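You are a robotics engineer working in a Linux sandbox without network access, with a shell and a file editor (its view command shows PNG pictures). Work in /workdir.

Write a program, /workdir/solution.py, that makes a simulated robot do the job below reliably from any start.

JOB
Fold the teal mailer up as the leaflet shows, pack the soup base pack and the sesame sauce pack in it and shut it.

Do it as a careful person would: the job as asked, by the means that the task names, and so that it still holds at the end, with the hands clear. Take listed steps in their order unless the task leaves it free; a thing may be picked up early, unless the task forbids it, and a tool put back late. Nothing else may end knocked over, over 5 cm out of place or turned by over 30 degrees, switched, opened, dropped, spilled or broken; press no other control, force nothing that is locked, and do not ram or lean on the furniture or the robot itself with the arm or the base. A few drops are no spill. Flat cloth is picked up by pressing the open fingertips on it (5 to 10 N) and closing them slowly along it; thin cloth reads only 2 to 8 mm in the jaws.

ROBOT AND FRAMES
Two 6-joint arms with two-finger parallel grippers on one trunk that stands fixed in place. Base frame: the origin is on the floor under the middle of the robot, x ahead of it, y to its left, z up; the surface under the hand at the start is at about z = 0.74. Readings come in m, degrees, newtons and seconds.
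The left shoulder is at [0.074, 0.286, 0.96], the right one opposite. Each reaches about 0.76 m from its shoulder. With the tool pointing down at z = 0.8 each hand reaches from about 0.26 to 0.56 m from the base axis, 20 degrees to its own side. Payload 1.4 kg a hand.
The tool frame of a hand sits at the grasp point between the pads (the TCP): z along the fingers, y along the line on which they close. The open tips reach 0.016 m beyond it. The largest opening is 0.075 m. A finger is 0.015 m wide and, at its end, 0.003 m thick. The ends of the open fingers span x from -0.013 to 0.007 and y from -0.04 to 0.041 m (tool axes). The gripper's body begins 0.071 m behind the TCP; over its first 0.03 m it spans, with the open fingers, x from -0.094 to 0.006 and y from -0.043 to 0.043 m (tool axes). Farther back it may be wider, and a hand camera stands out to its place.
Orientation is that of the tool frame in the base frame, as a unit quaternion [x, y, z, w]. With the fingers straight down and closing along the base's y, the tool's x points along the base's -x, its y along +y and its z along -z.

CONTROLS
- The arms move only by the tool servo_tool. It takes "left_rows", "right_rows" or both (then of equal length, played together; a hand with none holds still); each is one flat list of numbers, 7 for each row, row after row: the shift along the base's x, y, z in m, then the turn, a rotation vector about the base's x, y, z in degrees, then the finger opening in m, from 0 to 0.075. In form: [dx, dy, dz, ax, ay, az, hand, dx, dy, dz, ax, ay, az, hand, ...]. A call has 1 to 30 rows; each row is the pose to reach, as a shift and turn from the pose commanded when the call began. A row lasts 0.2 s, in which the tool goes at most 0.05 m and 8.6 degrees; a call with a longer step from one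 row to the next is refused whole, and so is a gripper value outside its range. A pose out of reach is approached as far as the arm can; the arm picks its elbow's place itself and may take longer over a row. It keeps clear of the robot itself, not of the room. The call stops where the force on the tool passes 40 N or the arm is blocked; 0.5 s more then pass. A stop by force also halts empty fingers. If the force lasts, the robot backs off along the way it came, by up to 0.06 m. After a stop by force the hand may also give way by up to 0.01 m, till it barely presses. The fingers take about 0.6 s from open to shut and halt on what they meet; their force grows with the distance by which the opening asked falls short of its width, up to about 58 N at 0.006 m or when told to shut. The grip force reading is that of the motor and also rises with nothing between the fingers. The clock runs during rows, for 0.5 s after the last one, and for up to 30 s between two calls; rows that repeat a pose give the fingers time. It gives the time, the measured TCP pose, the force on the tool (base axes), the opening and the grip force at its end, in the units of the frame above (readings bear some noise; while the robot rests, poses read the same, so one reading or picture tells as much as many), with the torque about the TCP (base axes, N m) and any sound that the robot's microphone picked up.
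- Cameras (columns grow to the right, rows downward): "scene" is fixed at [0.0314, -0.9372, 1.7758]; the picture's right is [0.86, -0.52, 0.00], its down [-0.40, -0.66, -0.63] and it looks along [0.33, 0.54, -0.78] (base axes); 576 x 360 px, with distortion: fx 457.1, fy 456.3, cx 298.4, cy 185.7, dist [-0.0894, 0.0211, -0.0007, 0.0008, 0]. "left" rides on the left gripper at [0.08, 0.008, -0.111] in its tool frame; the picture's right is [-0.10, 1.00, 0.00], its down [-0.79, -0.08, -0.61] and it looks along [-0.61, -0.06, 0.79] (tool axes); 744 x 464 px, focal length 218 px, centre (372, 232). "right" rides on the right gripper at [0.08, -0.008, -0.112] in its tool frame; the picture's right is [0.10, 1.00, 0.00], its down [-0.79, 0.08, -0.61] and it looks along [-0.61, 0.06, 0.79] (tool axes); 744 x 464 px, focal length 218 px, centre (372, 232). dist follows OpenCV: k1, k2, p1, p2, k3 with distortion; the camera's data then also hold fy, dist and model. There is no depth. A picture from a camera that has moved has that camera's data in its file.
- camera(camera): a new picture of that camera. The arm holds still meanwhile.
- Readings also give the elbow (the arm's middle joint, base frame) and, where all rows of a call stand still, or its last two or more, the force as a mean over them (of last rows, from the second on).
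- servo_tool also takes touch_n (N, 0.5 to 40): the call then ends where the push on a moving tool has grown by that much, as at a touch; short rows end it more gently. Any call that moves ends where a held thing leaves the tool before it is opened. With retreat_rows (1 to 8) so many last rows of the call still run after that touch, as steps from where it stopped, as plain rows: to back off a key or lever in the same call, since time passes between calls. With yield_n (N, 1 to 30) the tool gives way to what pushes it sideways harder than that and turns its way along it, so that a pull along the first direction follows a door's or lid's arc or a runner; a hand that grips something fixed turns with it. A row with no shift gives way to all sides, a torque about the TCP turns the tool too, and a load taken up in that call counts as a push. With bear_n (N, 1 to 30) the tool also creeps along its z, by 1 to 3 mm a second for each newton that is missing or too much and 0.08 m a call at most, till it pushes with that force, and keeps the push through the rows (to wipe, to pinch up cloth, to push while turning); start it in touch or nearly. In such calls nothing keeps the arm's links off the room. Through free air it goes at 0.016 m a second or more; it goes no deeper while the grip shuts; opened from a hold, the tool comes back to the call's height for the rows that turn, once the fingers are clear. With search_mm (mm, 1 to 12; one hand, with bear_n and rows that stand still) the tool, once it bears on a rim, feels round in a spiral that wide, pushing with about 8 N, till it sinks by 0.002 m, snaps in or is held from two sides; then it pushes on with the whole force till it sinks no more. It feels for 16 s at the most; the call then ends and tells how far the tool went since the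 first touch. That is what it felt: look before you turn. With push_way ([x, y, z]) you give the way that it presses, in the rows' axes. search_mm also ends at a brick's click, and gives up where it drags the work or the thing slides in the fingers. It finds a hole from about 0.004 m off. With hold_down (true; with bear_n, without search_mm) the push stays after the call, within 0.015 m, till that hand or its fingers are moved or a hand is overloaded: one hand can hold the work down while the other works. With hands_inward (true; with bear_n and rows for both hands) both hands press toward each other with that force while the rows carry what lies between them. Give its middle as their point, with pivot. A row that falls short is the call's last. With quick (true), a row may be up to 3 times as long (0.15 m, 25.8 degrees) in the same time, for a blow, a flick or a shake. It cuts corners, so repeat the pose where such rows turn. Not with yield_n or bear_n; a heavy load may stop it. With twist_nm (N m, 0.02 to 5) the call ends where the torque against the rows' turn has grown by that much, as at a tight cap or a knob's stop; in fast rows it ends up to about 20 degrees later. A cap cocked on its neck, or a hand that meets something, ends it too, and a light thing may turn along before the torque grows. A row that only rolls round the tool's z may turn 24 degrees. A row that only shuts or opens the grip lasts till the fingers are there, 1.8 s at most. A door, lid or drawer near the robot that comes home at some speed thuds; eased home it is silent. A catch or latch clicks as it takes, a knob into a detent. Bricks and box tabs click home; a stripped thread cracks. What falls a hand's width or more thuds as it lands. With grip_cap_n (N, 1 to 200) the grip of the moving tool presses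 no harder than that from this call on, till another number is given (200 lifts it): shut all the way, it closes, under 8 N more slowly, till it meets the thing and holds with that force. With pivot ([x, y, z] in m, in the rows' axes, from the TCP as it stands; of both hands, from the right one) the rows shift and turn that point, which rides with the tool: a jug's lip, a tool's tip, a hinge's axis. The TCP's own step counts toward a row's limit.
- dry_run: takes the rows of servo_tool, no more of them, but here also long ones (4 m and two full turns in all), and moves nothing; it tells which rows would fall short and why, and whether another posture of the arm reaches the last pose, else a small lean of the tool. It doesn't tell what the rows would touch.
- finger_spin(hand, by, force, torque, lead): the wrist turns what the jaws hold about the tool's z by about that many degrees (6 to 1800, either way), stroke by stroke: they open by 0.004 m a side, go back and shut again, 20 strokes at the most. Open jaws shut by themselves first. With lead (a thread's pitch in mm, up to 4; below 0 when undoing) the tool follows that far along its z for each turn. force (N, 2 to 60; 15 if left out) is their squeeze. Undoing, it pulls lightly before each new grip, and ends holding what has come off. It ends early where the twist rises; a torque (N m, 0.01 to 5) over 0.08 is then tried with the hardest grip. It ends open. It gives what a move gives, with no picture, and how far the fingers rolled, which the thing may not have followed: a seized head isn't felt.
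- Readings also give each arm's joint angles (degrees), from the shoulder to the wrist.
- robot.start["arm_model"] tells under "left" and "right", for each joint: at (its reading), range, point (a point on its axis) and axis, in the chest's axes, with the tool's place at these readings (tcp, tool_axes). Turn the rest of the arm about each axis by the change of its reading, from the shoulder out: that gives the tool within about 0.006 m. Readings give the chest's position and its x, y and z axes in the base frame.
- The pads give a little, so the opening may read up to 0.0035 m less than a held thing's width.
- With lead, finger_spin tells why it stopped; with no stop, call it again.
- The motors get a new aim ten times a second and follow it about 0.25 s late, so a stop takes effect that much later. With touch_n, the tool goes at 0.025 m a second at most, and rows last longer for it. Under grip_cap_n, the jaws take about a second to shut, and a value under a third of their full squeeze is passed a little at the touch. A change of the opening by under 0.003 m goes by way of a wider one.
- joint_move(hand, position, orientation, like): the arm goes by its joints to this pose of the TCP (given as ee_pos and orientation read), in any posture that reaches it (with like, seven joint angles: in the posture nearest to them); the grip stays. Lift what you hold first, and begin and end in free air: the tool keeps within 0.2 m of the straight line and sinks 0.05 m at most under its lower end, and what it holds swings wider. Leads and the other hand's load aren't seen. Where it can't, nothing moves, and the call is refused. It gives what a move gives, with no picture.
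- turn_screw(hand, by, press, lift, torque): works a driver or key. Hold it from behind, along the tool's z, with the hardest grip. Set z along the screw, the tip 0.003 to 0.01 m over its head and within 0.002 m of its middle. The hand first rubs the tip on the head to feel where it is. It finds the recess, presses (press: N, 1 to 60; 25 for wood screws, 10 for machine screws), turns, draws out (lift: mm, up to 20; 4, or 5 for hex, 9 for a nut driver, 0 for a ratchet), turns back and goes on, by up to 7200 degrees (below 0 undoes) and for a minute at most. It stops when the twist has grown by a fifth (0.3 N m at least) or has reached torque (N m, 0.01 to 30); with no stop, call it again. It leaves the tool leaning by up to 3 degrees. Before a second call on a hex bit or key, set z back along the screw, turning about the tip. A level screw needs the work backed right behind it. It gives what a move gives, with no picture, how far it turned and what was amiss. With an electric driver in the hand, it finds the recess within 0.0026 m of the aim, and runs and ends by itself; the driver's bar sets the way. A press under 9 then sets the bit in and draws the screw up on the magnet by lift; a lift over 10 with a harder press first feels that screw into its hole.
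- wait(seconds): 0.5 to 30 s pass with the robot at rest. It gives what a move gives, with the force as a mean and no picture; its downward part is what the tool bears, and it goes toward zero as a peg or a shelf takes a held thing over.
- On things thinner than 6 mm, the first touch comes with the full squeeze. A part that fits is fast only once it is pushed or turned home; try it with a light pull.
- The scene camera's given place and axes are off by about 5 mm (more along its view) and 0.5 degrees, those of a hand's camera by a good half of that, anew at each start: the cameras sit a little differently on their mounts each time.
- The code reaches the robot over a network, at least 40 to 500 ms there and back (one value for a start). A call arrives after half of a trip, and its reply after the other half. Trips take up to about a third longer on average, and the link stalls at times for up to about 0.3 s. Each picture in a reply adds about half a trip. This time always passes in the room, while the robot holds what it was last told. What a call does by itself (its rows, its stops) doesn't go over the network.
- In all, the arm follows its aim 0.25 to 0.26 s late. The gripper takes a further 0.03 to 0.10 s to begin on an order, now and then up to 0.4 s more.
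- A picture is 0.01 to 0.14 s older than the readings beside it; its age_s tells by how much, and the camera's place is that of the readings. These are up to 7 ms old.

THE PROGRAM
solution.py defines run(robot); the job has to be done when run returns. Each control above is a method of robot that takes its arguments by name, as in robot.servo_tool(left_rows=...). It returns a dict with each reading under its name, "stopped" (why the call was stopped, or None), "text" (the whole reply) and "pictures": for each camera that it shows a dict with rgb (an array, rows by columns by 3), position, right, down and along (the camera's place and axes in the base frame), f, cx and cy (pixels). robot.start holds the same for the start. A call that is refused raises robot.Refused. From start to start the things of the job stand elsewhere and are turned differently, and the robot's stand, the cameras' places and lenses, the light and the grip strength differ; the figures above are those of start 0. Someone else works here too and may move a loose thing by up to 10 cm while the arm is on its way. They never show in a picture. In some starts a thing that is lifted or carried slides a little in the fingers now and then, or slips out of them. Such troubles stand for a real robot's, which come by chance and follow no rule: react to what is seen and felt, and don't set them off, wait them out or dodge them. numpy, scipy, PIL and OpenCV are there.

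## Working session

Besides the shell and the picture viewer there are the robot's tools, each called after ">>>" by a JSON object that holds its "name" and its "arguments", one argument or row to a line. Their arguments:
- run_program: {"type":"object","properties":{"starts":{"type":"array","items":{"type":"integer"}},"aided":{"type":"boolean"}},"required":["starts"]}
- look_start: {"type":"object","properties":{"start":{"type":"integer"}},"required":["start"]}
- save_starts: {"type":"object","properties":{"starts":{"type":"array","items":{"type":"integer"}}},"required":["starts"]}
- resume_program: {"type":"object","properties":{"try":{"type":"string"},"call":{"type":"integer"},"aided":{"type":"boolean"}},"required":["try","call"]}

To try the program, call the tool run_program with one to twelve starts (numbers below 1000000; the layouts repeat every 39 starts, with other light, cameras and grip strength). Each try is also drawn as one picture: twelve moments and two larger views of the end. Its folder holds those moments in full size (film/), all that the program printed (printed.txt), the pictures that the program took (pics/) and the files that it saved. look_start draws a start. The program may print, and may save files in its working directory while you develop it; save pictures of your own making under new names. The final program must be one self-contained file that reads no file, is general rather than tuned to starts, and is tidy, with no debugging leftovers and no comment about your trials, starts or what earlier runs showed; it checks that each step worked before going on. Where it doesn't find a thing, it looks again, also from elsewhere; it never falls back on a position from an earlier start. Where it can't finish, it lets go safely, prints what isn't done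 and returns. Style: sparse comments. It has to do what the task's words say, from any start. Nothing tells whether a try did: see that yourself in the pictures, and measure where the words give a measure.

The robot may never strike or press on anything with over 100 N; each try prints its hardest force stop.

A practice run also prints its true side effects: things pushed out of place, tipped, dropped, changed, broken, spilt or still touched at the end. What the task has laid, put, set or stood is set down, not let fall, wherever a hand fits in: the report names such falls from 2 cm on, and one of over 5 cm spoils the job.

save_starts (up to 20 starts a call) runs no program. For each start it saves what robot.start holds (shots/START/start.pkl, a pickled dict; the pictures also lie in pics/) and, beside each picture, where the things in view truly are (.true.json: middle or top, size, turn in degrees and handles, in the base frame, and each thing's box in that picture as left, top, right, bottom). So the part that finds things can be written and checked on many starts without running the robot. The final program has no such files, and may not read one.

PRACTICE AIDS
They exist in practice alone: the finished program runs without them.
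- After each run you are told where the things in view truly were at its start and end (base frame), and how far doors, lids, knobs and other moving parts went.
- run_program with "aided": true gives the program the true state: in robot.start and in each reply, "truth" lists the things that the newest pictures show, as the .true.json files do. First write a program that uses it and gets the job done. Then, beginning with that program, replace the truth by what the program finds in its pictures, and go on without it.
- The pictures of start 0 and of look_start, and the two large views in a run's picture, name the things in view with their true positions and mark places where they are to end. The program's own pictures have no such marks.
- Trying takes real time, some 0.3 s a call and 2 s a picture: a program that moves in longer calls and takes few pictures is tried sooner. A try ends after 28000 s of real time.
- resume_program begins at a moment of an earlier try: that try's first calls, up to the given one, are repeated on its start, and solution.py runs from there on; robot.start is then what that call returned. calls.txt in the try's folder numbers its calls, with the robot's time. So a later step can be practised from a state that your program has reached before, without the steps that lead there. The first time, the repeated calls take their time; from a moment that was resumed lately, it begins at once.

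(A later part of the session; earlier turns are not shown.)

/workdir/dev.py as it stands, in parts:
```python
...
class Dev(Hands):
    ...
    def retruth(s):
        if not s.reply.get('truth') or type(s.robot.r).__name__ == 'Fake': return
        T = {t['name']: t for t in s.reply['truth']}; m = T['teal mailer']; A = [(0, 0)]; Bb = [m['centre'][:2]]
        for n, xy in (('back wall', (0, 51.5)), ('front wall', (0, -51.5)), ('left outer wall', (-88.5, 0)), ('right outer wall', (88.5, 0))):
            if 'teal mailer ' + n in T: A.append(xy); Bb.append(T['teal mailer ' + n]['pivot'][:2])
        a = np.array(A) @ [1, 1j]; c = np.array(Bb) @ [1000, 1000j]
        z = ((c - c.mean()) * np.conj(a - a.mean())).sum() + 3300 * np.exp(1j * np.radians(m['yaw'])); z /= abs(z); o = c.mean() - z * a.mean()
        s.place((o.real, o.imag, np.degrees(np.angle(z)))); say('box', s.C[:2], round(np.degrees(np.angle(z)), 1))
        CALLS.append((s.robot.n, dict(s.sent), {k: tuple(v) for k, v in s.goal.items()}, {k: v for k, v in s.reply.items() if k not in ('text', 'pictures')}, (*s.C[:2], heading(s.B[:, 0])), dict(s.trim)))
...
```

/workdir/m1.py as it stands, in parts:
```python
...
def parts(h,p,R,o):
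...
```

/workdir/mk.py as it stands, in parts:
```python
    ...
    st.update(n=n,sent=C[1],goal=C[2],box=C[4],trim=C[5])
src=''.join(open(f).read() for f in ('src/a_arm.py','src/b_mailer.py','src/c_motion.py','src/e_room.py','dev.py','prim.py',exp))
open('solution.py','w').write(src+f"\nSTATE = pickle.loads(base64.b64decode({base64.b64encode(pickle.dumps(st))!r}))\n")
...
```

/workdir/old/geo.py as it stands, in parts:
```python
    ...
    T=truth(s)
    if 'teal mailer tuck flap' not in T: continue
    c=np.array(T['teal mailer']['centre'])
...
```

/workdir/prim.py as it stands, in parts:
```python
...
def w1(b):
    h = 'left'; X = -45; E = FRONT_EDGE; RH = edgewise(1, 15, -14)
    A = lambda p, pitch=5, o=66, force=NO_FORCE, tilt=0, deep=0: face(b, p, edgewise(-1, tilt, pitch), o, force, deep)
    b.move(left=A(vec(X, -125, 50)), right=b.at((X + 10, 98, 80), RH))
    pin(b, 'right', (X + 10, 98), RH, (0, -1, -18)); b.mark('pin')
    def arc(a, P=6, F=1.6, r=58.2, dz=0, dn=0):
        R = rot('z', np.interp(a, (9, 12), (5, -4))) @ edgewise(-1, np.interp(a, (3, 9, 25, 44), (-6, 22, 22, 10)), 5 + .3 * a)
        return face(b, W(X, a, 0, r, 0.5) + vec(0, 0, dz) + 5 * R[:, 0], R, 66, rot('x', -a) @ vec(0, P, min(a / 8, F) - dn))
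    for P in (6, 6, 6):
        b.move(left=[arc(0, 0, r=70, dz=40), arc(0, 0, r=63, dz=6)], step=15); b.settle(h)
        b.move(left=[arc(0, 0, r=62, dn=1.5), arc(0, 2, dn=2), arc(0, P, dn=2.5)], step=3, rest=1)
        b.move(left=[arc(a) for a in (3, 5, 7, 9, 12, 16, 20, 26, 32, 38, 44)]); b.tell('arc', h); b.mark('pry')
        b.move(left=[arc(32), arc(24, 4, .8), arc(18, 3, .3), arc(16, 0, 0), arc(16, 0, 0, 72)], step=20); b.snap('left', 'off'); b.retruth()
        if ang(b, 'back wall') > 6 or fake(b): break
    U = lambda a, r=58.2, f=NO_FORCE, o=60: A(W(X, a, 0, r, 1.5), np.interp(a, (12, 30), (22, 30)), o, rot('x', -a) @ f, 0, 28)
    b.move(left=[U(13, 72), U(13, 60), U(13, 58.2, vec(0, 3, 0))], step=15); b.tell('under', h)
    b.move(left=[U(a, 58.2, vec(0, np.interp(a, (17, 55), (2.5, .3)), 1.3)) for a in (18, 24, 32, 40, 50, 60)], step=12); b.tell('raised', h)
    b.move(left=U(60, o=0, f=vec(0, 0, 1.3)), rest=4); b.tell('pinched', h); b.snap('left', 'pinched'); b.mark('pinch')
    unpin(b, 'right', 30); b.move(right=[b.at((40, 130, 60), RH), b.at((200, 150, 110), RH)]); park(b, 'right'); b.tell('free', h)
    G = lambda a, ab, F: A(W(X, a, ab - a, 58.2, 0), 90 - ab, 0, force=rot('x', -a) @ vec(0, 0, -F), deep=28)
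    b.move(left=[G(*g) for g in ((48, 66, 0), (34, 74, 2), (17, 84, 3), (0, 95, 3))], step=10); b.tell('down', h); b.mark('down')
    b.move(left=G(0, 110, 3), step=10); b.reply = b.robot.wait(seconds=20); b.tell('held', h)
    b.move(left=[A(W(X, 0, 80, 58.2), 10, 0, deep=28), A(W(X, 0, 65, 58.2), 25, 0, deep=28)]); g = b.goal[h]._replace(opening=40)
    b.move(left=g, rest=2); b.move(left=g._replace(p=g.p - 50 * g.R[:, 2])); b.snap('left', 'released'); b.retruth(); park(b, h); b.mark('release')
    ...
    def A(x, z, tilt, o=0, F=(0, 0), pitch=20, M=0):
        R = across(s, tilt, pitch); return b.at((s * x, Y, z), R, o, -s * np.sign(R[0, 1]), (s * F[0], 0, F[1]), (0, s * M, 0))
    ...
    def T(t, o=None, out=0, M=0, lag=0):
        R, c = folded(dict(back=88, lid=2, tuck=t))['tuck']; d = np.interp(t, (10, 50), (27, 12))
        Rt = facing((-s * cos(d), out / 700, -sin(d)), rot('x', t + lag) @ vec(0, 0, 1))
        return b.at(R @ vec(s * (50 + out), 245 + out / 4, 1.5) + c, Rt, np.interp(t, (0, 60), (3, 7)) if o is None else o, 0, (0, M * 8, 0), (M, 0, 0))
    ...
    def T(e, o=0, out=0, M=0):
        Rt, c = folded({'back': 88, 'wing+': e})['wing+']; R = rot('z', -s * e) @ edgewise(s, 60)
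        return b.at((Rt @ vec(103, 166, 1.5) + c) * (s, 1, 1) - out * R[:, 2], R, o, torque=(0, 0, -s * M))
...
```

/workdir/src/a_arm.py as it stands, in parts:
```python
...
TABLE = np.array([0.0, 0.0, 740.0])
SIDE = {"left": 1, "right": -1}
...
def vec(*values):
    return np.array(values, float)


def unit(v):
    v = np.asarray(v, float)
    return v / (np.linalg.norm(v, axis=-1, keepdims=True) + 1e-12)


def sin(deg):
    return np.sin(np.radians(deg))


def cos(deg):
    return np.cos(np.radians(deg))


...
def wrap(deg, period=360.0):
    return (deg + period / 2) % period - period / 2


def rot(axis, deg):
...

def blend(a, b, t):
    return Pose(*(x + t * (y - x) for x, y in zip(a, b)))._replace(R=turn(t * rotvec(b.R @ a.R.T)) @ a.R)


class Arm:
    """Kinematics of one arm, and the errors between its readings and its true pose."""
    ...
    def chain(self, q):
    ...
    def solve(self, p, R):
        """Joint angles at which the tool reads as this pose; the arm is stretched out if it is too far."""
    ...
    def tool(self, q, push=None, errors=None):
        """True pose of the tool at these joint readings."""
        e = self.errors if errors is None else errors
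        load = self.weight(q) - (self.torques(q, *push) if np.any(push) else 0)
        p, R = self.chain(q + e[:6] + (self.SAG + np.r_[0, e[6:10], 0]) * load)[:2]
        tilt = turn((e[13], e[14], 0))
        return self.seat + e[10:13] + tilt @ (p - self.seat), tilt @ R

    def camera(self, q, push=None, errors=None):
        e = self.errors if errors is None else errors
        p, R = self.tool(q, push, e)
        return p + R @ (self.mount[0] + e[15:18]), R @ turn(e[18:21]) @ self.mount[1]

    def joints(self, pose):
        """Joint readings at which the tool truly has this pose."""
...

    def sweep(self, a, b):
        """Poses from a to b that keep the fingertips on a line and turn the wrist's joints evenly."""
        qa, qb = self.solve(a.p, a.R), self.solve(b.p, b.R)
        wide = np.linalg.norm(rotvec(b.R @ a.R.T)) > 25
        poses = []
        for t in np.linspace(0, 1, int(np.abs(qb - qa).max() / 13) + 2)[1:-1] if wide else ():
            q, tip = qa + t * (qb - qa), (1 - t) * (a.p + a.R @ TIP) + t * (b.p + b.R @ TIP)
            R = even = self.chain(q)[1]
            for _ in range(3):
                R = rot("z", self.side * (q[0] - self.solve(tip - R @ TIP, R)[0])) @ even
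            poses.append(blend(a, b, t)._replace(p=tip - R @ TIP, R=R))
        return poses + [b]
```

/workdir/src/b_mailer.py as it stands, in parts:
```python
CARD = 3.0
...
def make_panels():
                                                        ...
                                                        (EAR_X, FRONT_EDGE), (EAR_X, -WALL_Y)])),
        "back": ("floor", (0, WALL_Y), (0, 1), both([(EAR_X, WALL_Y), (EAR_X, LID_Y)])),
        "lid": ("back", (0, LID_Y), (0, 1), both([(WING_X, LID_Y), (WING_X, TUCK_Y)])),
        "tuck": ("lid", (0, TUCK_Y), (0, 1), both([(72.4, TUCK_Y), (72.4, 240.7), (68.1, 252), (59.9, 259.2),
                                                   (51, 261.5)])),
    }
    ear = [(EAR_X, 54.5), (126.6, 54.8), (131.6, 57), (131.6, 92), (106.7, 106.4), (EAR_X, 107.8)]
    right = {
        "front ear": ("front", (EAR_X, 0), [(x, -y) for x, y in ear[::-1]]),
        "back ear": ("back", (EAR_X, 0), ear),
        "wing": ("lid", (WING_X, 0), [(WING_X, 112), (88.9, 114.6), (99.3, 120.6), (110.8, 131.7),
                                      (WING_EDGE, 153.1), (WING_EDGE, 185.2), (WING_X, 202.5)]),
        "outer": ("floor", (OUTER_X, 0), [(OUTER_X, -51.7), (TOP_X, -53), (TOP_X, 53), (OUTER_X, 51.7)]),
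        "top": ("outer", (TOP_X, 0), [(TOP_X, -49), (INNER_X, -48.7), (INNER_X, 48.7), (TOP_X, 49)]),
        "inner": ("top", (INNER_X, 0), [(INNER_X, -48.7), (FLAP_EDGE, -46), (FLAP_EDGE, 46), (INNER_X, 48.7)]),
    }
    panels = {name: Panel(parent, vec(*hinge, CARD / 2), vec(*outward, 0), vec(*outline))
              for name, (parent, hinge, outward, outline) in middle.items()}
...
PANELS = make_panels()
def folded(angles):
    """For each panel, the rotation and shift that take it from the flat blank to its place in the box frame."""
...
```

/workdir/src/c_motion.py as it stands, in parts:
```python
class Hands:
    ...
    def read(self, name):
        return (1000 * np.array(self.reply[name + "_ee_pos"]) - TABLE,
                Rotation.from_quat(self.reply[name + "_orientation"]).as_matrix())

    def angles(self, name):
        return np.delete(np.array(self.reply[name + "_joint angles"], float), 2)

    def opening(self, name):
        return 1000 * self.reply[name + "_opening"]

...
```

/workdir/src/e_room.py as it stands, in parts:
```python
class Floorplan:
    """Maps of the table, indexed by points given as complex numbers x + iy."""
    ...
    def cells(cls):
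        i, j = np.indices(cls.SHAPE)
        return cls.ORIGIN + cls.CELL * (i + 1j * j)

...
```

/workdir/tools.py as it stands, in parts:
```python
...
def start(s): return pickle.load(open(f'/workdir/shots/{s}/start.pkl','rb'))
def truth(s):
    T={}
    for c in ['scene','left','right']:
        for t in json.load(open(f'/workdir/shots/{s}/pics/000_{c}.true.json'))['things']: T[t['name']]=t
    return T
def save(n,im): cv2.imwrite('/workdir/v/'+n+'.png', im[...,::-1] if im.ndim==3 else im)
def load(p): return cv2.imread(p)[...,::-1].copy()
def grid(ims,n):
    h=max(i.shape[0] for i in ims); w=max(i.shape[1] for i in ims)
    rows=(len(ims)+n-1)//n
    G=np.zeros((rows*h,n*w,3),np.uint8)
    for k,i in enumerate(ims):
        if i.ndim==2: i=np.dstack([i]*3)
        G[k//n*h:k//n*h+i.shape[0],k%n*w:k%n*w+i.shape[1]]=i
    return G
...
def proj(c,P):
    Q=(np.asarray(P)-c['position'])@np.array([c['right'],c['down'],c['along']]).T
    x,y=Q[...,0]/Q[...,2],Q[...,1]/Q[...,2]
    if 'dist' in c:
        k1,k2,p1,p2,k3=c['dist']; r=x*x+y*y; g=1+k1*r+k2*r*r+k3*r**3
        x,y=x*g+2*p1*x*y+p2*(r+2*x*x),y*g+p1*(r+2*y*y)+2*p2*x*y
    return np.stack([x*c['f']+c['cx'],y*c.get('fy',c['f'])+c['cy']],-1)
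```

View /workdir/v/a.png

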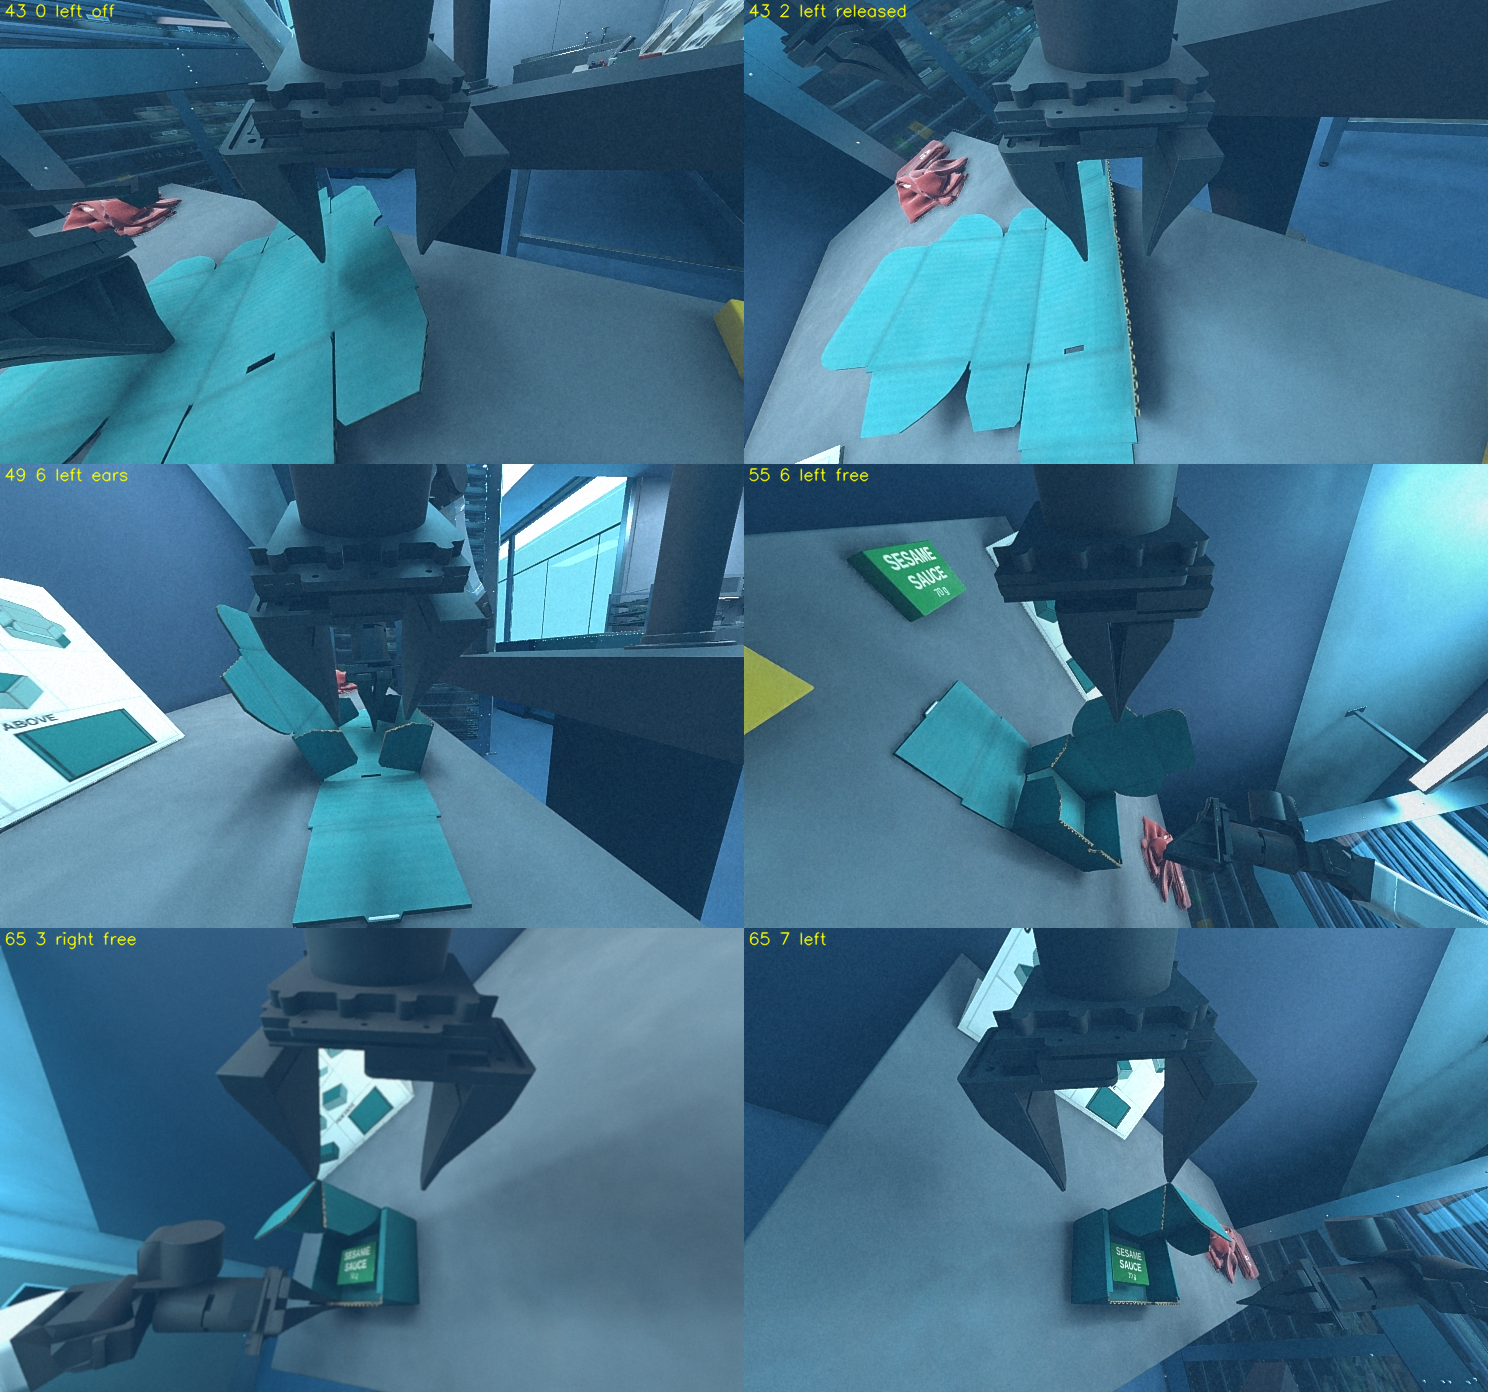

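```bash
cd /workdir && cat > /tmp/l.py <<'E'
import pickle,glob,sys
sys.path.insert(0,'/workdir')
from tools import *
np.set_printoptions(precision=2,suppress=True,linewidth=200)
def chroma(c,P):
    uv=proj(c,P); H,W=c['rgb'].shape[:2]; ok=(uv[:,0]>2)&(uv[:,0]<W-3)&(uv[:,1]>2)&(uv[:,1]<H-3)&((P-c['position'])@c['along']>0)
    if ok.sum()<10: return np.full(3,np.nan)
    v=np.log(cv2.GaussianBlur(c['rgb'].astype(np.float32),(0,0),1.5)[uv[ok,1].astype(int),uv[ok,0].astype(int)]+4)
    return np.median(np.c_[v[:,0]-v[:,1],v[:,2]-v[:,1],np.exp(v[:,1])/100],0)
rng=np.random.default_rng(0)
def pts(t,sx,sy,z,off=(0,0)):
    a=np.radians(t['yaw']); Q=(rng.uniform(-1,1,(200,2))*(sx,sy)+off)@np.array([[np.cos(a),np.sin(a)],[-np.sin(a),np.cos(a)]])
    return np.c_[Q+t['centre'][:2],np.full(200,z)]
for s in (7,22):
    L=pickle.load(open(f'runs/006_start{s}/log.pkl','rb')); T=truth(s); m=T['teal mailer']
    for t,h,r,last in L[::5]:
        c=r['pictures'][h]; print(s,h,chroma(c,pts(m,.08,.08,.743)),chroma(c,np.r_[pts(m,.02,.03,.74,(.19,.15)),pts(m,.02,.03,.74,(-.19,.15))]))
for s in range(0,40,3):
    S=start(s); T=truth(s); m=T['teal mailer']; c=S['pictures']['scene']
    print(s,chroma(c,pts(m,.08,.08,.743)),chroma(c,np.r_[pts(m,.02,.03,.74,(.19,.15)),pts(m,.02,.03,.74,(-.19,.15))]),*[chroma(c,pts(T[n],.04,.02,.757)) for n in ('soup base pack','sesame sauce pack') if n in T])
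E
python3 /tmp/l.py
```

```text
7 scene [-0.83  0.07  1.63] [-0.23  0.1   1.38]
7 right [-0.52  0.26  0.65] [-0.28  0.15  1.  ]
7 right [-0.35  0.19  0.77] [-0.21  0.09  1.28]
7 right [-0.86  0.09  1.2 ] [-0.35  0.23  0.63]
7 right [-0.85  0.08  1.32] [-0.22  0.1   1.23]
7 right [-0.8   0.07  1.5 ] [-0.23  0.1   1.22]
7 left [-0.87  0.07  1.51] [-0.28  0.1   1.23]
7 left [-0.86  0.07  1.59] [-0.53  0.22  0.87]
7 left [-0.88  0.08  1.45] [-0.26  0.09  1.37]
7 left [-0.88  0.07  1.6 ] [-0.26  0.09  1.46]
7 left [-0.87  0.07  1.66] [-0.4   0.15  1.19]
22 scene [-0.89  0.09  1.7 ] [-0.34  0.17  0.93]
22 right [-0.88  0.11  1.58] [-0.39  0.19  1.14]
22 right [-0.92  0.1   1.57] [-0.33  0.11  1.46]
22 right [-0.43  0.21  0.78] [-0.31  0.12  1.42]
22 right [-0.93  0.12  1.47] [-0.43  0.14  1.32]
22 right [-0.92  0.1   1.72] [-0.37  0.12  1.22]
22 left [-0.93  0.1   1.68] [-0.83  0.09  1.79]
22 left [-0.95  0.1   1.65] [-0.46  0.12  1.42]
22 left [-0.95  0.11  1.68] [-0.42  0.14  1.51]
22 left [-0.93  0.1   1.88] [-0.45  0.16  1.04]
22 left [-0.94  0.11  1.6 ] [-0.85  0.09  1.79]
0 [-0.91  0.11  1.31] [-0.34  0.16  1.1 ] [-0.07 -0.47  1.62] [-0.49  0.23  0.73]
3 [-0.77  0.06  1.71] [-0.35  0.13  1.25] [-0.31  0.03  1.25] [-0.43  0.12  1.22]
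6 [-0.81  0.06  1.54] [-0.34  0.12  1.35] [-0.61  0.23  0.88] [-0.29  0.    2.59]
9 [-0.91  0.13  1.27] [-0.31  0.1   1.16] [-0.04 -0.56  1.48] [-0.85 -0.14  1.46]
12 [-0.85  0.04  1.67] [-0.29  0.06  1.47] [-0.03 -0.55  1.98] [-0.65 -0.23  1.89]
15 [-0.86  0.08  1.67] [-0.3   0.12  1.36] [-0.05 -0.7   1.88] [-0.62  0.18  1.27]
18 [-0.83  0.08  1.62] [-0.23  0.1   1.56] [-0.29  0.15  0.96] [-0.62 -0.17  1.71]
21 [-0.92  0.09  1.22] [-0.37  0.09  1.24] [-0.55  0.25  0.67] [-0.8  -0.23  1.45]
24 [-0.82  0.08  1.57] [-0.25  0.11  1.42] [-0.03 -0.49  1.81] [-0.66 -0.19  1.58]
27 [-0.91  0.09  1.76] [-0.33  0.12  1.44] [-0.09 -0.58  1.96] [-0.69 -0.19  1.8 ]
30 [-0.88  0.1   1.56] [-0.28  0.12  1.41] [-0.04 -0.59  1.89] [-0.7  -0.21  1.82]
33 [-0.86  0.08  1.69] [-0.28  0.11  1.65] [-0.07 -0.41  2.  ] [-0.31  0.19  0.88]
36 [-0.92  0.12  1.42] [-0.34  0.14  1.26] [-0.08 -0.45  1.74] [-0.73 -0.19  1.68]
39 [-0.88  0.08  1.44] [-0.42  0.17  1.02] [-0.04 -0.54  1.59] [-0.76 -0.24  1.57]
```

```bash
cd /workdir && cat > /tmp/l.py <<'E'
import pickle,glob,sys
sys.path.insert(0,'/workdir')
from tools import *
ims=[]; H=np.zeros((300,400))
for r,i in ((43,2),(49,6),(55,6),(65,3),(69,4)):
    L=pickle.load(open(glob.glob(f'runs/{r:03d}*')[0]+'/log.pkl','rb'))
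    t,c,rr=L[i][:3]; im=rr['pictures'][c]['rgb'][::-1,::-1]
    v=np.log(cv2.GaussianBlur(im.astype(np.float32),(0,0),1)+4); a,b=v[...,0]-v[...,1],v[...,2]-v[...,1]
    H+=np.histogram2d(b.ravel(),a.ravel(),(300,400),((-0.9,0.6),(-1.7,0.3)))[0]
    T=-0.4*a-0.6*b
    ims.append(cv2.resize(cv2.applyColorMap(np.clip((T+0.15)*400,0,255).astype(np.uint8),cv2.COLORMAP_TURBO)[...,::-1],None,fx=.6,fy=.6,interpolation=cv2.INTER_AREA))
Hh=(np.log1p(H)/np.log1p(H).max()*255).astype(np.uint8); Hh[180,:]=128; Hh[:,340]=128; Hh[:,140]=90; Hh[:,240]=90
ims.append(Hh[22:])
save('a',grid(ims,3))
E
python3 /tmp/l.py
```

```text
(no output)
```

View /workdir/v/a.png

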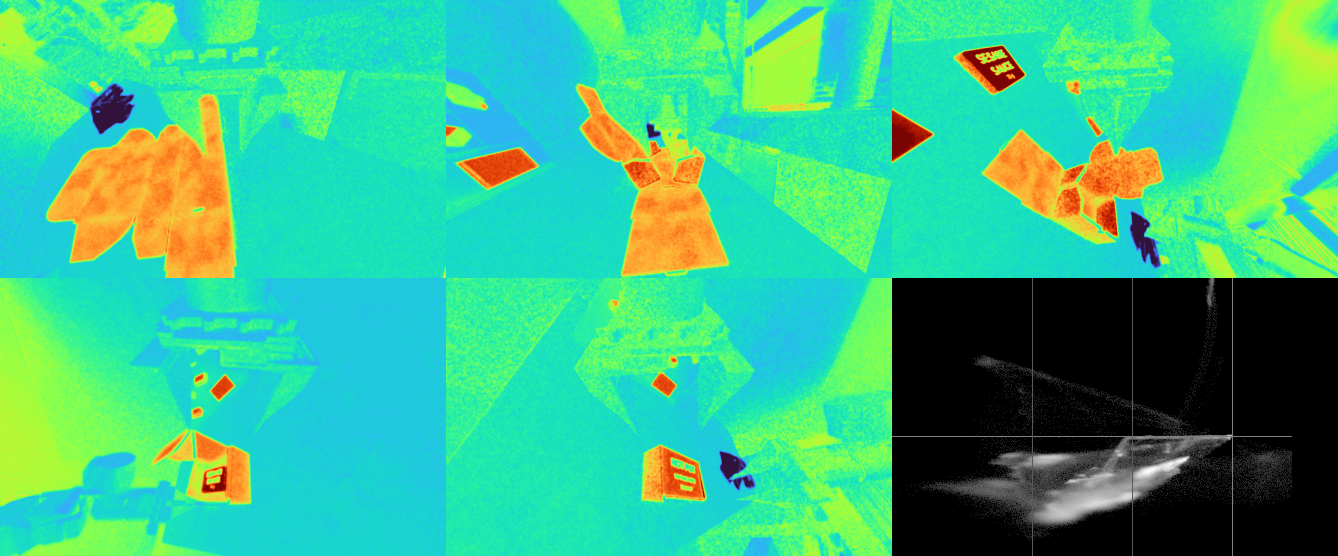

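```bash
cd /workdir && cat >> src/b_mailer.py <<'E'


class Mailer(dict):
    """The mailer's pose (x, y, z, yaw, pitch, roll) and the fold of each panel; what is not named is zero."""

    def __missing__(self, key):
        return 0.0

    def but(self, changes):
        return Mailer({**self, **changes})

    def plus(self, keys, steps):
        return self.but({key: self[key] + step for key, step in zip(keys, steps)})

    def frame(self):
        R = rot("z", self["yaw"]) @ rot("x", self["pitch"]) @ rot("y", self["roll"])
        return R, vec(self["x"], self["y"], self["z"])

    def frames(self):
        (B, origin), local = self.frame(), folded(self)
        R, t = map(np.array, zip(*(local[name] for name in PANELS)))
        return B @ R, t @ B.T + origin

    def polygons(self):
        return [panel.outline @ R[:, :2].T + R[:, 2] * CARD / 2 + t
                for panel, R, t in zip(PANELS.values(), *self.frames())]
E
cat > src/d_sight.py <<'E'


class View:
    """A picture, its camera's pose and the measures of colour that are taken from it."""

    def __init__(self, picture, pose, blinds):
        self.p, self.R = pose
        self.focal = vec(picture["f"], picture.get("fy", picture["f"]))
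        self.centre = vec(picture["cx"], picture["cy"]) - 0.5
        self.barrel = picture.get("dist", (0, 0))[:2]
        rgb = cv2.GaussianBlur(np.asarray(picture["rgb"], np.float32), (0, 0), 0.9)
        self.size = np.array(rgb.shape[1::-1])
        red, self.light, blue = cv2.split(np.log(rgb + 4))
        self.red, self.blue = red - self.light, blue - self.light
        self.free = np.ones(rgb.shape[:2], np.float32)
        for points in blinds:
            uv = self.project(points[(points - self.p) @ self.R[:, 2] > 5])
            if len(uv) > 2:
                cv2.fillConvexPoly(self.free, cv2.convexHull(uv.astype(np.int32)), 0)
        self.free = cv2.erode(self.free, np.ones((13, 13)), borderValue=0)
        packs = cv2.morphologyEx((self.blue < -0.15).astype(np.float32), cv2.MORPH_OPEN, np.ones((4, 4)))
        self.open = self.free * (1 - cv2.dilate(packs, np.ones((5, 5))))
        self.teal = np.clip((-0.32 * self.red - 0.68 * self.blue - 0.125) / 0.06, -1, 1) * self.open
        self.coarse = cv2.resize(self.teal, None, fx=0.5, fy=0.5, interpolation=cv2.INTER_AREA)
        level = cv2.GaussianBlur(rgb[..., 1], (0, 0), 5) + 20
        self.slopes = cv2.merge([slope / level for mix in ((-19.0, 22.0, -5.0), (5.0, 8.0, 7.0))
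                                 for slope in np.gradient(rgb @ np.float32(mix))[::-1]])

    def project(self, points):
        local = (points - self.p) @ self.R
        xy = np.clip(local[..., :2] / np.maximum(local[..., 2:], 1), -20, 20)
        r2 = (xy * xy).sum(-1, keepdims=True)
        return xy * (1 + self.barrel[0] * r2 + self.barrel[1] * r2 * r2) * self.focal + self.centre

    @staticmethod
    def sample(image, uv):
        grid = uv.reshape(-1, *uv.shape[-2:]).astype(np.float32)
        return cv2.remap(image, grid, None, cv2.INTER_LINEAR).reshape(uv.shape[:-1] + image.shape[2:])

    def from_above(self, image, cells, height=0.0):
        return self.sample(image, self.project(np.stack([cells.real, cells.imag, 0 * cells.real + height], -1)))


class Tracker:
    """Fits the jointed model of the mailer to pictures."""

    SPACING, CORNER = 5.0, vec(-220, -120)

    def __init__(self):
        names = list(PANELS)
        self.owner = np.full((400, 440), -1, np.int32)
        for k, panel in enumerate(PANELS.values()):
            cv2.fillPoly(self.owner, [(panel.outline - self.CORNER).round().astype(np.int32)], k)
        samples = []
        for k, (name, panel) in enumerate(PANELS.items()):
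            for a, b in zip(panel.outline, np.roll(panel.outline, -1, 0)):
                count, outward = round(np.linalg.norm(b - a) / self.SPACING), unit(b - a)[::-1] * (1, -1)
                for point in np.linspace(a, b, 2 * count + 1)[1::2]:
                    other = self.owned_by(point + 1.2 * outward)
                    crease = other >= 0 and names[other] == panel.parent
                    if other < 0 or PANELS[names[other]].parent != name:
                        samples.append(((*point, CARD / 2), (*outward, 0), k, other if crease else k))
        self.points, self.outward, self.panel, self.other = map(np.array, zip(*samples))
        self.crease = self.panel != self.other
        self.along = np.cross(self.outward, (0, 0, 1))

    def owned_by(self, xy):
        cell = np.clip(xy - self.CORNER + 0.5, 0, (439, 399)).astype(int)
        return self.owner[cell[..., 1], cell[..., 0]]

    def rim(self, view, R, t):
        """World points of the panels' edges, on the face of the card that the camera sees."""
        normal = R[:, :, 2]
        side = np.sign(((view.p - t) * normal).sum(1) - CARD / 2)
        a, b = normal[self.panel], normal[self.other]
        lift = np.minimum(side[self.panel], side[self.other]) * CARD / 2 / (1 + np.abs((a * b).sum(1)))
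        return np.einsum("nij,nj->ni", R[self.panel], self.points) + t[self.panel] + lift[:, None] * (a + b)

    def edges(self, view, mailer):
        """The edge points in sight: their numbers, pixels, outward normals and lengths in the picture."""
        R, t = mailer.frames()
        points = self.rim(view, R, t)
        flat = (np.r_[[view.p], points] - t[:, None]) @ R - (0, 0, CARD / 2)
        eye, ends = flat[:, :1], flat[:, 1:]
        k, n = np.nonzero(ends[..., 2] * np.sign(eye[..., 2]) < -1.7)
        ray = ends[k, n] - eye[k, 0]
        seen = ~self.crease | ((R[self.panel, :, 2] * R[self.other, :, 2]).sum(1) < cos(25))
        seen[n[self.owned_by(eye[k, 0, :2] - ray[:, :2] * eye[k, 0, 2:] / ray[:, 2:]) == k]] = False
        uv = view.project(points)
        index = np.flatnonzero(seen & (view.sample(view.open, uv) > 0.5))
        along, outward = (view.project(points[index] + np.einsum("nij,nj->ni", R[self.panel[index]], v[index]))
                          - uv[index] for v in (self.along, self.outward))
        normal = unit(along[:, ::-1] * (1, -1))
        normal *= np.sign((normal * outward).sum(1, keepdims=True))
        return index, uv[index], normal, self.SPACING * np.linalg.norm(along, axis=1)

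    def contrast(self, view, index, uv, normal, shading):
        """How much each pixel looks like the edge: teal ends there, or the shade changes."""
        slopes = view.sample(view.slopes, uv)
        tint, shade = (slopes[..., :2] * normal).sum(-1), (slopes[..., 2:] * normal).sum(-1)
        return np.maximum(np.where(self.crease[index], np.abs(tint), -tint), 0) + shading * np.abs(shade)

    def score(self, views, mailer):
        total, polygons = 0.0, mailer.polygons()
        for view in views:
            mask = np.zeros(view.coarse.shape, np.uint8)
            for polygon in polygons:
                cv2.fillPoly(mask, [(8 * view.project(polygon) - 4).astype(np.int32)], 1, shift=4)
            total += 0.4 * cv2.mean(view.coarse, mask)[0] * cv2.countNonZero(mask)
            index, uv, normal, length = self.edges(view, mailer)
            if len(index):
                total += (np.tanh(self.contrast(view, index, uv, normal, 0.5)) - 0.4) @ length
        return total

    def climb(self, views, mailer, size):
        best = self.score(views, mailer)
        while size > 1:
            trials = [mailer.plus([key], [sign * size * scale])
                      for key, scale in (("x", 1), ("y", 1), ("yaw", 0.5)) for sign in (1, -1)]
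            scores = [self.score(views, trial) for trial in trials]
            if max(scores) > best:
                best, mailer = max(scores), trials[np.argmax(scores)]
            else:
                size /= 2
        return mailer

    def search(self, views, mailer, ranges):
        """Tries the pose and, fold by fold, the whole range of each."""
        for size in (12, 6):
            mailer = self.climb(views, mailer, size)
            for name, (low, high) in ranges.items():
                trials = [mailer.but({name: angle}) for angle in np.arange(low, high + 1, 3 if name == "back" else 6)]
                mailer = max([mailer] + trials, key=lambda trial: self.score(views, trial))
        return mailer

    def matches(self, view, mailer, span, shading):
        index, uv, normal, length = self.edges(view, mailer)
        if not len(index):
            return index, uv, normal, length
        offsets = np.arange(-span - 0.5, span + 0.6, 0.5)[:, None]
        line = uv + offsets[..., None] * normal
        contrast = self.contrast(view, index, line, normal, shading) * view.sample(view.open, line)
        k = (contrast * np.exp(-0.5 * (offsets / span) ** 2))[1:-1].argmax(0) + 1
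        before, peak, after = (contrast[k + d, np.arange(len(k))] for d in (-1, 0, 1))
        offset = offsets[k, 0] + np.clip(0.25 * (after - before) / np.maximum(2 * peak - before - after, 1e-6), -0.5, 0.5)
        return index, uv + offset[:, None] * normal, normal, np.clip(2 * peak - 0.6, 0, 1)

    def refine(self, views, mailer, spreads, spans, shading=0.5):
        """Draws the model's edges onto those of the pictures. Returns it and the share of edges that agree."""
        keys, spread = list(spreads), vec(*spreads.values())
        moved = np.zeros(len(keys))
        for span in spans:
            found = [self.matches(view, mailer.plus(keys, moved), span, shading) for view in views]
            strength = np.concatenate([match[3] for match in found])

            def gaps(steps):
                frames = mailer.plus(keys, steps).frames()
                return np.concatenate([((view.project(self.rim(view, *frames)[index]) - uv) * normal).sum(1)
                                       for view, (index, uv, normal, _) in zip(views, found)])

            gap = gaps(moved)
            slope = np.clip([(gaps(moved + 1e-3 * e) - gap) * 1e3 for e in np.eye(len(keys))], -30, 30)
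            for scale in (2, 3, 4, 5):
                weighted = slope * strength / (1 + (gap * scale / span) ** 2) * (3 / span) ** 2
                step = -np.linalg.solve(weighted @ slope.T + np.diag(spread ** -2), weighted @ gap + moved / spread ** 2)
                moved, gap = moved + step, gap + step @ slope
        return mailer.plus(keys, moved), (strength * (np.abs(gap) < 1.5)).sum() / max(len(gap), 100)
E
cat > /tmp/a.py <<'E'
s=open('src/a_arm.py').read()
s=s.replace('''    def sweep(self, a, b):''','''    def parts(self, q, opening):
        """Corners of convex blocks that hold the fingers, the gripper, the wrist and the arm."""
        (p, R), (_, _, joints, _, frames) = self.tool(q), self.chain(q)
        edge = max(46, opening / 2 + 26)
        blade = vec(*((x, y, z) for z, back, thick in ((16, -4, 3), (-52, -78, 25)) for x in (7, back) for y in (0, thick)))
        hand = [(blade + (0, opening / 2, 0)) * (1, s, 1) for s in (1, -1)]
        hand += [block((-44, 0, -70), (51, edge, 22)), block((-44, 0, -145), (40, 40, 55))]
        cube = block((0, 0, 0), (45, 45, 45))
        links = [np.r_[a + cube @ frame.T, b + cube @ frame.T] for a, b, frame in zip(joints[1:4], joints[2:], frames[1:])]
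        return [p + part @ R.T for part in hand] + links

    def sweep(self, a, b):''')
s=s.replace('''def blend(a, b, t):''','''def block(middle, half):
    return vec(*middle) + vec(*half) * [(x, y, z) for x in (-1, 1) for y in (-1, 1) for z in (-1, 1)]


def blend(a, b, t):''')
open('src/a_arm.py','w').write(s)
E
python3 /tmp/a.py
cat > src0.py <<'E'
import glob,pickle,time,sys
from tools import save,grid,lab,start,truth
for _f in sorted(glob.glob('/workdir/src/*.py')): exec(compile(open(_f).read(),_f,'exec'))
np.set_printoptions(suppress=True,precision=2,linewidth=200)
def qs(r,h): return np.delete(np.array(r[h+'_joint angles'],float),2)
def camR(c):
    U,_,V=np.linalg.svd(np.array([c['right'],c['down'],c['along']]).T); return U@V
def mkview(A,h,r,last):
    c=r['pictures'][h]
    pose=(c['position']*1000-TABLE,camR(c)) if h=='scene' else A[h].camera(qs(last,h))
    v=View(c,pose,[P for k in A for P in A[k].parts(qs(last,k),1000*last[k+'_opening'])]); v.rgb=c['rgb']; return v
NAMES={'front wall':'front','back wall':'back','lid':'lid','tuck flap':'tuck'}
for w,m in (('right','+'),('left','-')): NAMES.update({f'{w} front ear':'front ear'+m,f'{w} back ear':'back ear'+m,f'{w} lid wing':'wing'+m,f'{w} outer wall':'outer'+m,f'{w} wall top':'top'+m,f'{w} inner wall':'inner'+m})
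def true_mailer(T,old={}):
    m=Mailer(old)
    for t in T or []:
        if t['name']=='teal mailer': m.update(x=t['centre'][0]*1000,y=t['centre'][1]*1000,yaw=t['yaw'])
        elif t['name'][12:] in NAMES and 'now' in t: m[NAMES[t['name'][12:]]]=t['now']
    return m
def draw(T,v,m,crop=True,k=2):
    im=cv2.resize(np.clip(v.rgb*(0.5+0.8*v.free[...,None]),0,255).astype(np.uint8),None,fx=k,fy=k)
    i,uv,n,L=T.edges(v,m)
    for p,c in zip(uv,T.crease[i]): cv2.circle(im,tuple(((p+.5)*k*16-8).astype(int).tolist()),16,(255,255,0) if c else (255,0,0),-1,cv2.LINE_AA,4)
    if crop and len(uv):
        a=np.maximum((uv.min(0)-20)*k,0).astype(int); b=((uv.max(0)+20)*k).astype(int); im=im[a[1]:b[1],a[0]:b[0]]
        f=min(1.3,520/im.shape[1],420/im.shape[0]); im=cv2.resize(im,None,fx=f,fy=f,interpolation=cv2.INTER_AREA)
    return im[::-1,::-1]
E
cat > /tmp/l.py <<'E'
import sys; sys.path.insert(0,'/workdir')
from src0 import *
st=pickle.load(open('devcal.pkl','rb'))[38]; A={h:Arm(h) for h in SIDE}
for h in A: A[h].errors,A[h].mount=st[h]
T=Tracker(); print(len(T.points)); ims=[]
tray={k+m:a for k,a in (('outer',90),('top',82),('inner',98),('front ear',88),('back ear',88)) for m in '+-'}
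for r,i,old,free in ((43,7,{},('front','back')),(43,2,{},('front','back')),(49,6,{k:v for k,v in tray.items() if 'ear' in k},('back','front','front ear-','back ear-')),(55,6,{k:v for k,v in tray.items() if 'ear' in k or '+' in k},('back','front','outer-')),(65,3,tray,('lid','tuck','wing+','wing-')),(65,7,tray,('lid','tuck','wing+','wing-'))):
    L=pickle.load(open(glob.glob(f'runs/{r:03d}*')[0]+'/log.pkl','rb')); t,h,rr,last=L[i][:4]
    t0=time.time(); v=mkview(A,h,rr,last); t1=time.time(); m=true_mailer(rr['truth'],old)
    g=m.plus(('x','y','yaw'),(15,-12,6)).plus(free,[-15]*9)
    g=T.search([v],g,{k:(-10,120) for k in free}); t2=time.time()
    g,q=T.refine([v],g,{'x':5,'y':5,'yaw':3,**{k:5 for k in free}},(5,3,3)); print(r,i,round(q,2),{k:round(float(g[k]-m[k]),1) for k in ('x','y','yaw')+free},np.diff([t0,t1,t2,time.time()]))
    ims.append(draw(T,v,g))
save('a',grid(ims,3))
E
python3 /tmp/l.py
```

```text
718
43 7 0.97 {'x': 1.3, 'y': -1.1, 'yaw': 0.3, 'front': -1.1, 'back': 41.7} [0.02 0.36 0.01]
43 2 0.73 {'x': -1.2, 'y': -0.0, 'yaw': 0.1, 'front': 0.3, 'back': 0.1} [0.02 0.29 0.01]
49 6 0.87 {'x': 1.6, 'y': -1.0, 'yaw': 0.8, 'back': 0.7, 'front': -0.7, 'front ear-': 1.9, 'back ear-': 7.0} [0.02 0.5  0.01]
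55 6 0.21 {'x': 34.6, 'y': -8.3, 'yaw': 5.0, 'back': 101.7, 'front': 51.1, 'outer-': -16.8} [0.01 0.48 0.01]
65 3 0.61 {'x': 0.6, 'y': 2.5, 'yaw': 0.1, 'lid': 19.2, 'tuck': 20.8, 'wing+': 85.6, 'wing-': -7.6} [0.01 0.48 0.01]
65 7 0.32 {'x': 13.1, 'y': -5.4, 'yaw': 12.1, 'lid': 116.6, 'tuck': 25.6, 'wing+': -64.6, 'wing-': 15.4} [0.01 0.46 0.01]
```

View /workdir/v/a.png

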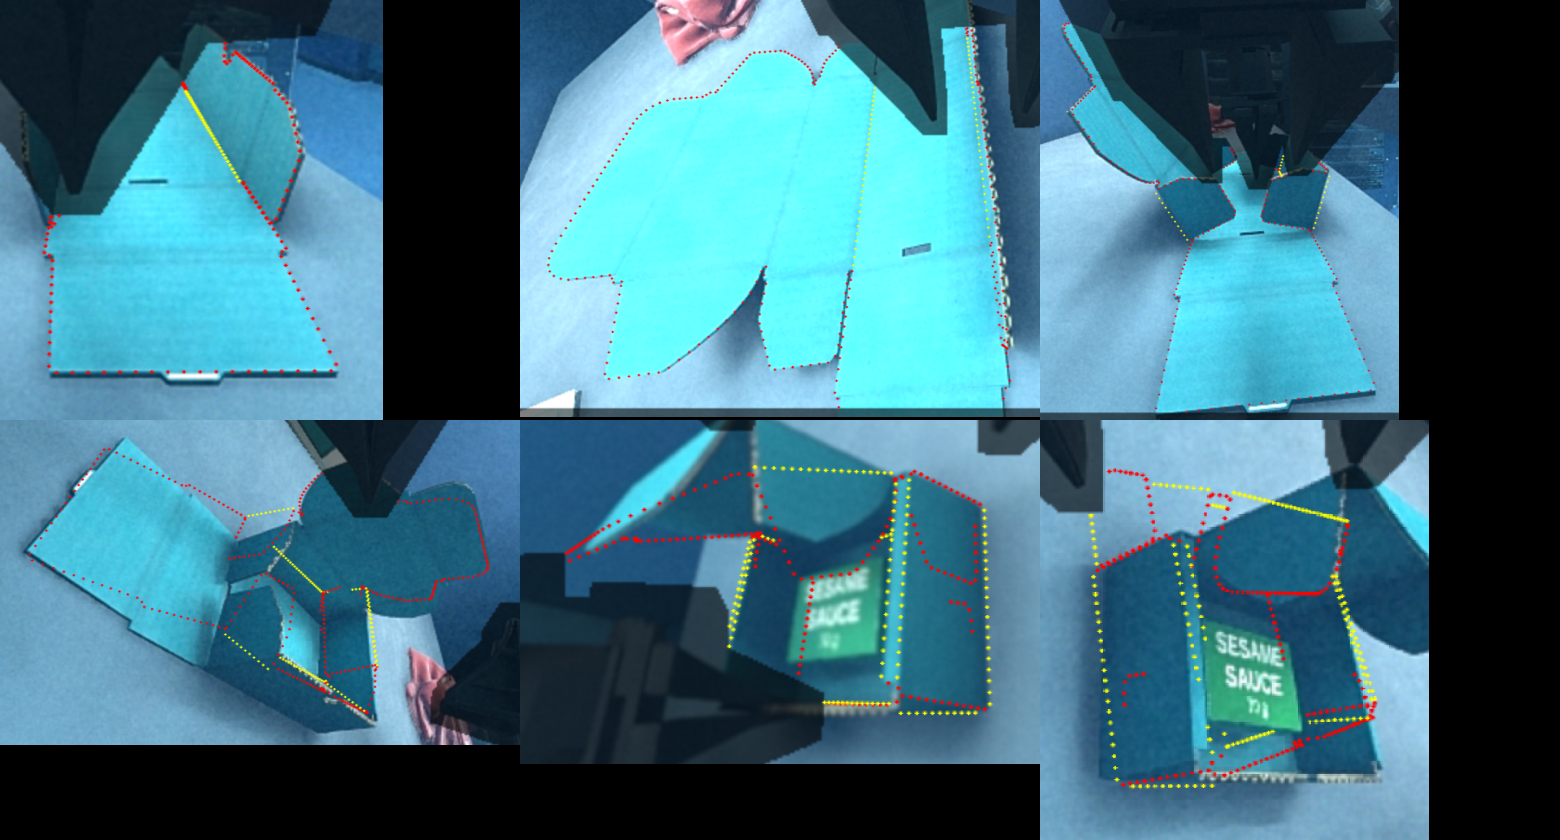

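```bash
cd /workdir && cat >> src/e_room.py <<'E'


def find_blank(views):
    """The pose at which the flat blank covers most teal in the views from above, and the share that it covers."""
    teal = np.clip(sum(view.from_above(view.teal, Floorplan.cells()) for view in views), -1, 1)
    best = Mailer(), 0.0
    for yaw in range(-180, 180, 5):
        shape = np.zeros((121, 121), np.float32)
        for polygon in Mailer(yaw=yaw).polygons():
            cv2.fillPoly(shape, [(polygon[:, 1::-1] / Floorplan.CELL + 60.5).astype(np.int32)], 1)
        pattern = 1.5 * shape - 0.5 * cv2.dilate(shape, np.ones((11, 11)))
        match = cv2.filter2D(teal, -1, pattern / shape.sum(), borderType=cv2.BORDER_CONSTANT)
        if match.max() > best[1]:
            place = Floorplan.cells().flat[match.argmax()]
            best = Mailer(x=place.real, y=place.imag, yaw=yaw), match.max()
    return best
E
cat > /tmp/l.py <<'E'
import sys; sys.path.insert(0,'/workdir')
from src0 import *
st=pickle.load(open('devcal.pkl','rb'))[38]; A={h:Arm(h) for h in SIDE}
for h in A: A[h].mount=st[h][1]; print(Rotation.from_matrix(st[h][1][1]).as_euler('ZYZ',degrees=True).round(3).tolist())
T=Tracker(); out=[]
for s in range(40):
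    S=start(s); V=[mkview(A,h,S,S) for h in ('scene','left','right')]; m=true_mailer(truth(s).values())
    g,q=find_blank(V); out.append(f"{s}:{q:.2f} "+','.join(str(int(wrap(g[k]-m[k]))) for k in ('x','y','yaw')))
print(' | '.join(out))
E
time python3 /tmp/l.py
```

```text
[-174.335, 37.712, -90.068]
[174.375, 37.748, -89.926]
0:1.14 -2,-8,2 | 1:1.08 -8,-6,1 | 2:1.10 9,-4,2 | 3:0.82 -27,11,3 | 4:1.03 0,12,-1 | 5:1.03 -35,-7,-2 | 6:1.04 7,5,-1 | 7:1.07 3,-6,1 | 8:0.86 5,4,-3 | 9:1.05 0,4,2 | 10:0.93 3,-20,0 | 11:1.04 3,-1,1 | 12:0.96 -3,4,-1 | 13:1.05 -1,3,-4 | 14:1.11 3,1,2 | 15:0.93 13,2,-2 | 16:0.89 3,-3,0 | 17:0.90 -11,1,2 | 18:1.03 1,7,-2 | 19:0.72 -2,1,-2 | 20:1.02 4,2,1 | 21:1.06 5,0,1 | 22:1.01 -8,8,2 | 23:1.06 -8,1,0 | 24:1.10 7,-3,-2 | 25:1.08 0,-2,1 | 26:0.99 1,4,0 | 27:1.08 -14,5,-2 | 28:1.01 -3,8,-1 | 29:0.97 -4,-7,-1 | 30:1.12 -5,-4,0 | 31:0.86 -4,-13,0 | 32:0.96 -11,-5,-1 | 33:0.98 3,8,3 | 34:0.94 -6,-17,0 | 35:0.94 2,-5,0 | 36:1.07 -9,-6,1 | 37:0.97 3,15,-4 | 38:0.93 -21,-4,2 | 39:1.10 8,-8,2
real	0m9.402s
user	0m9.423s
sys	0m0.123s
```

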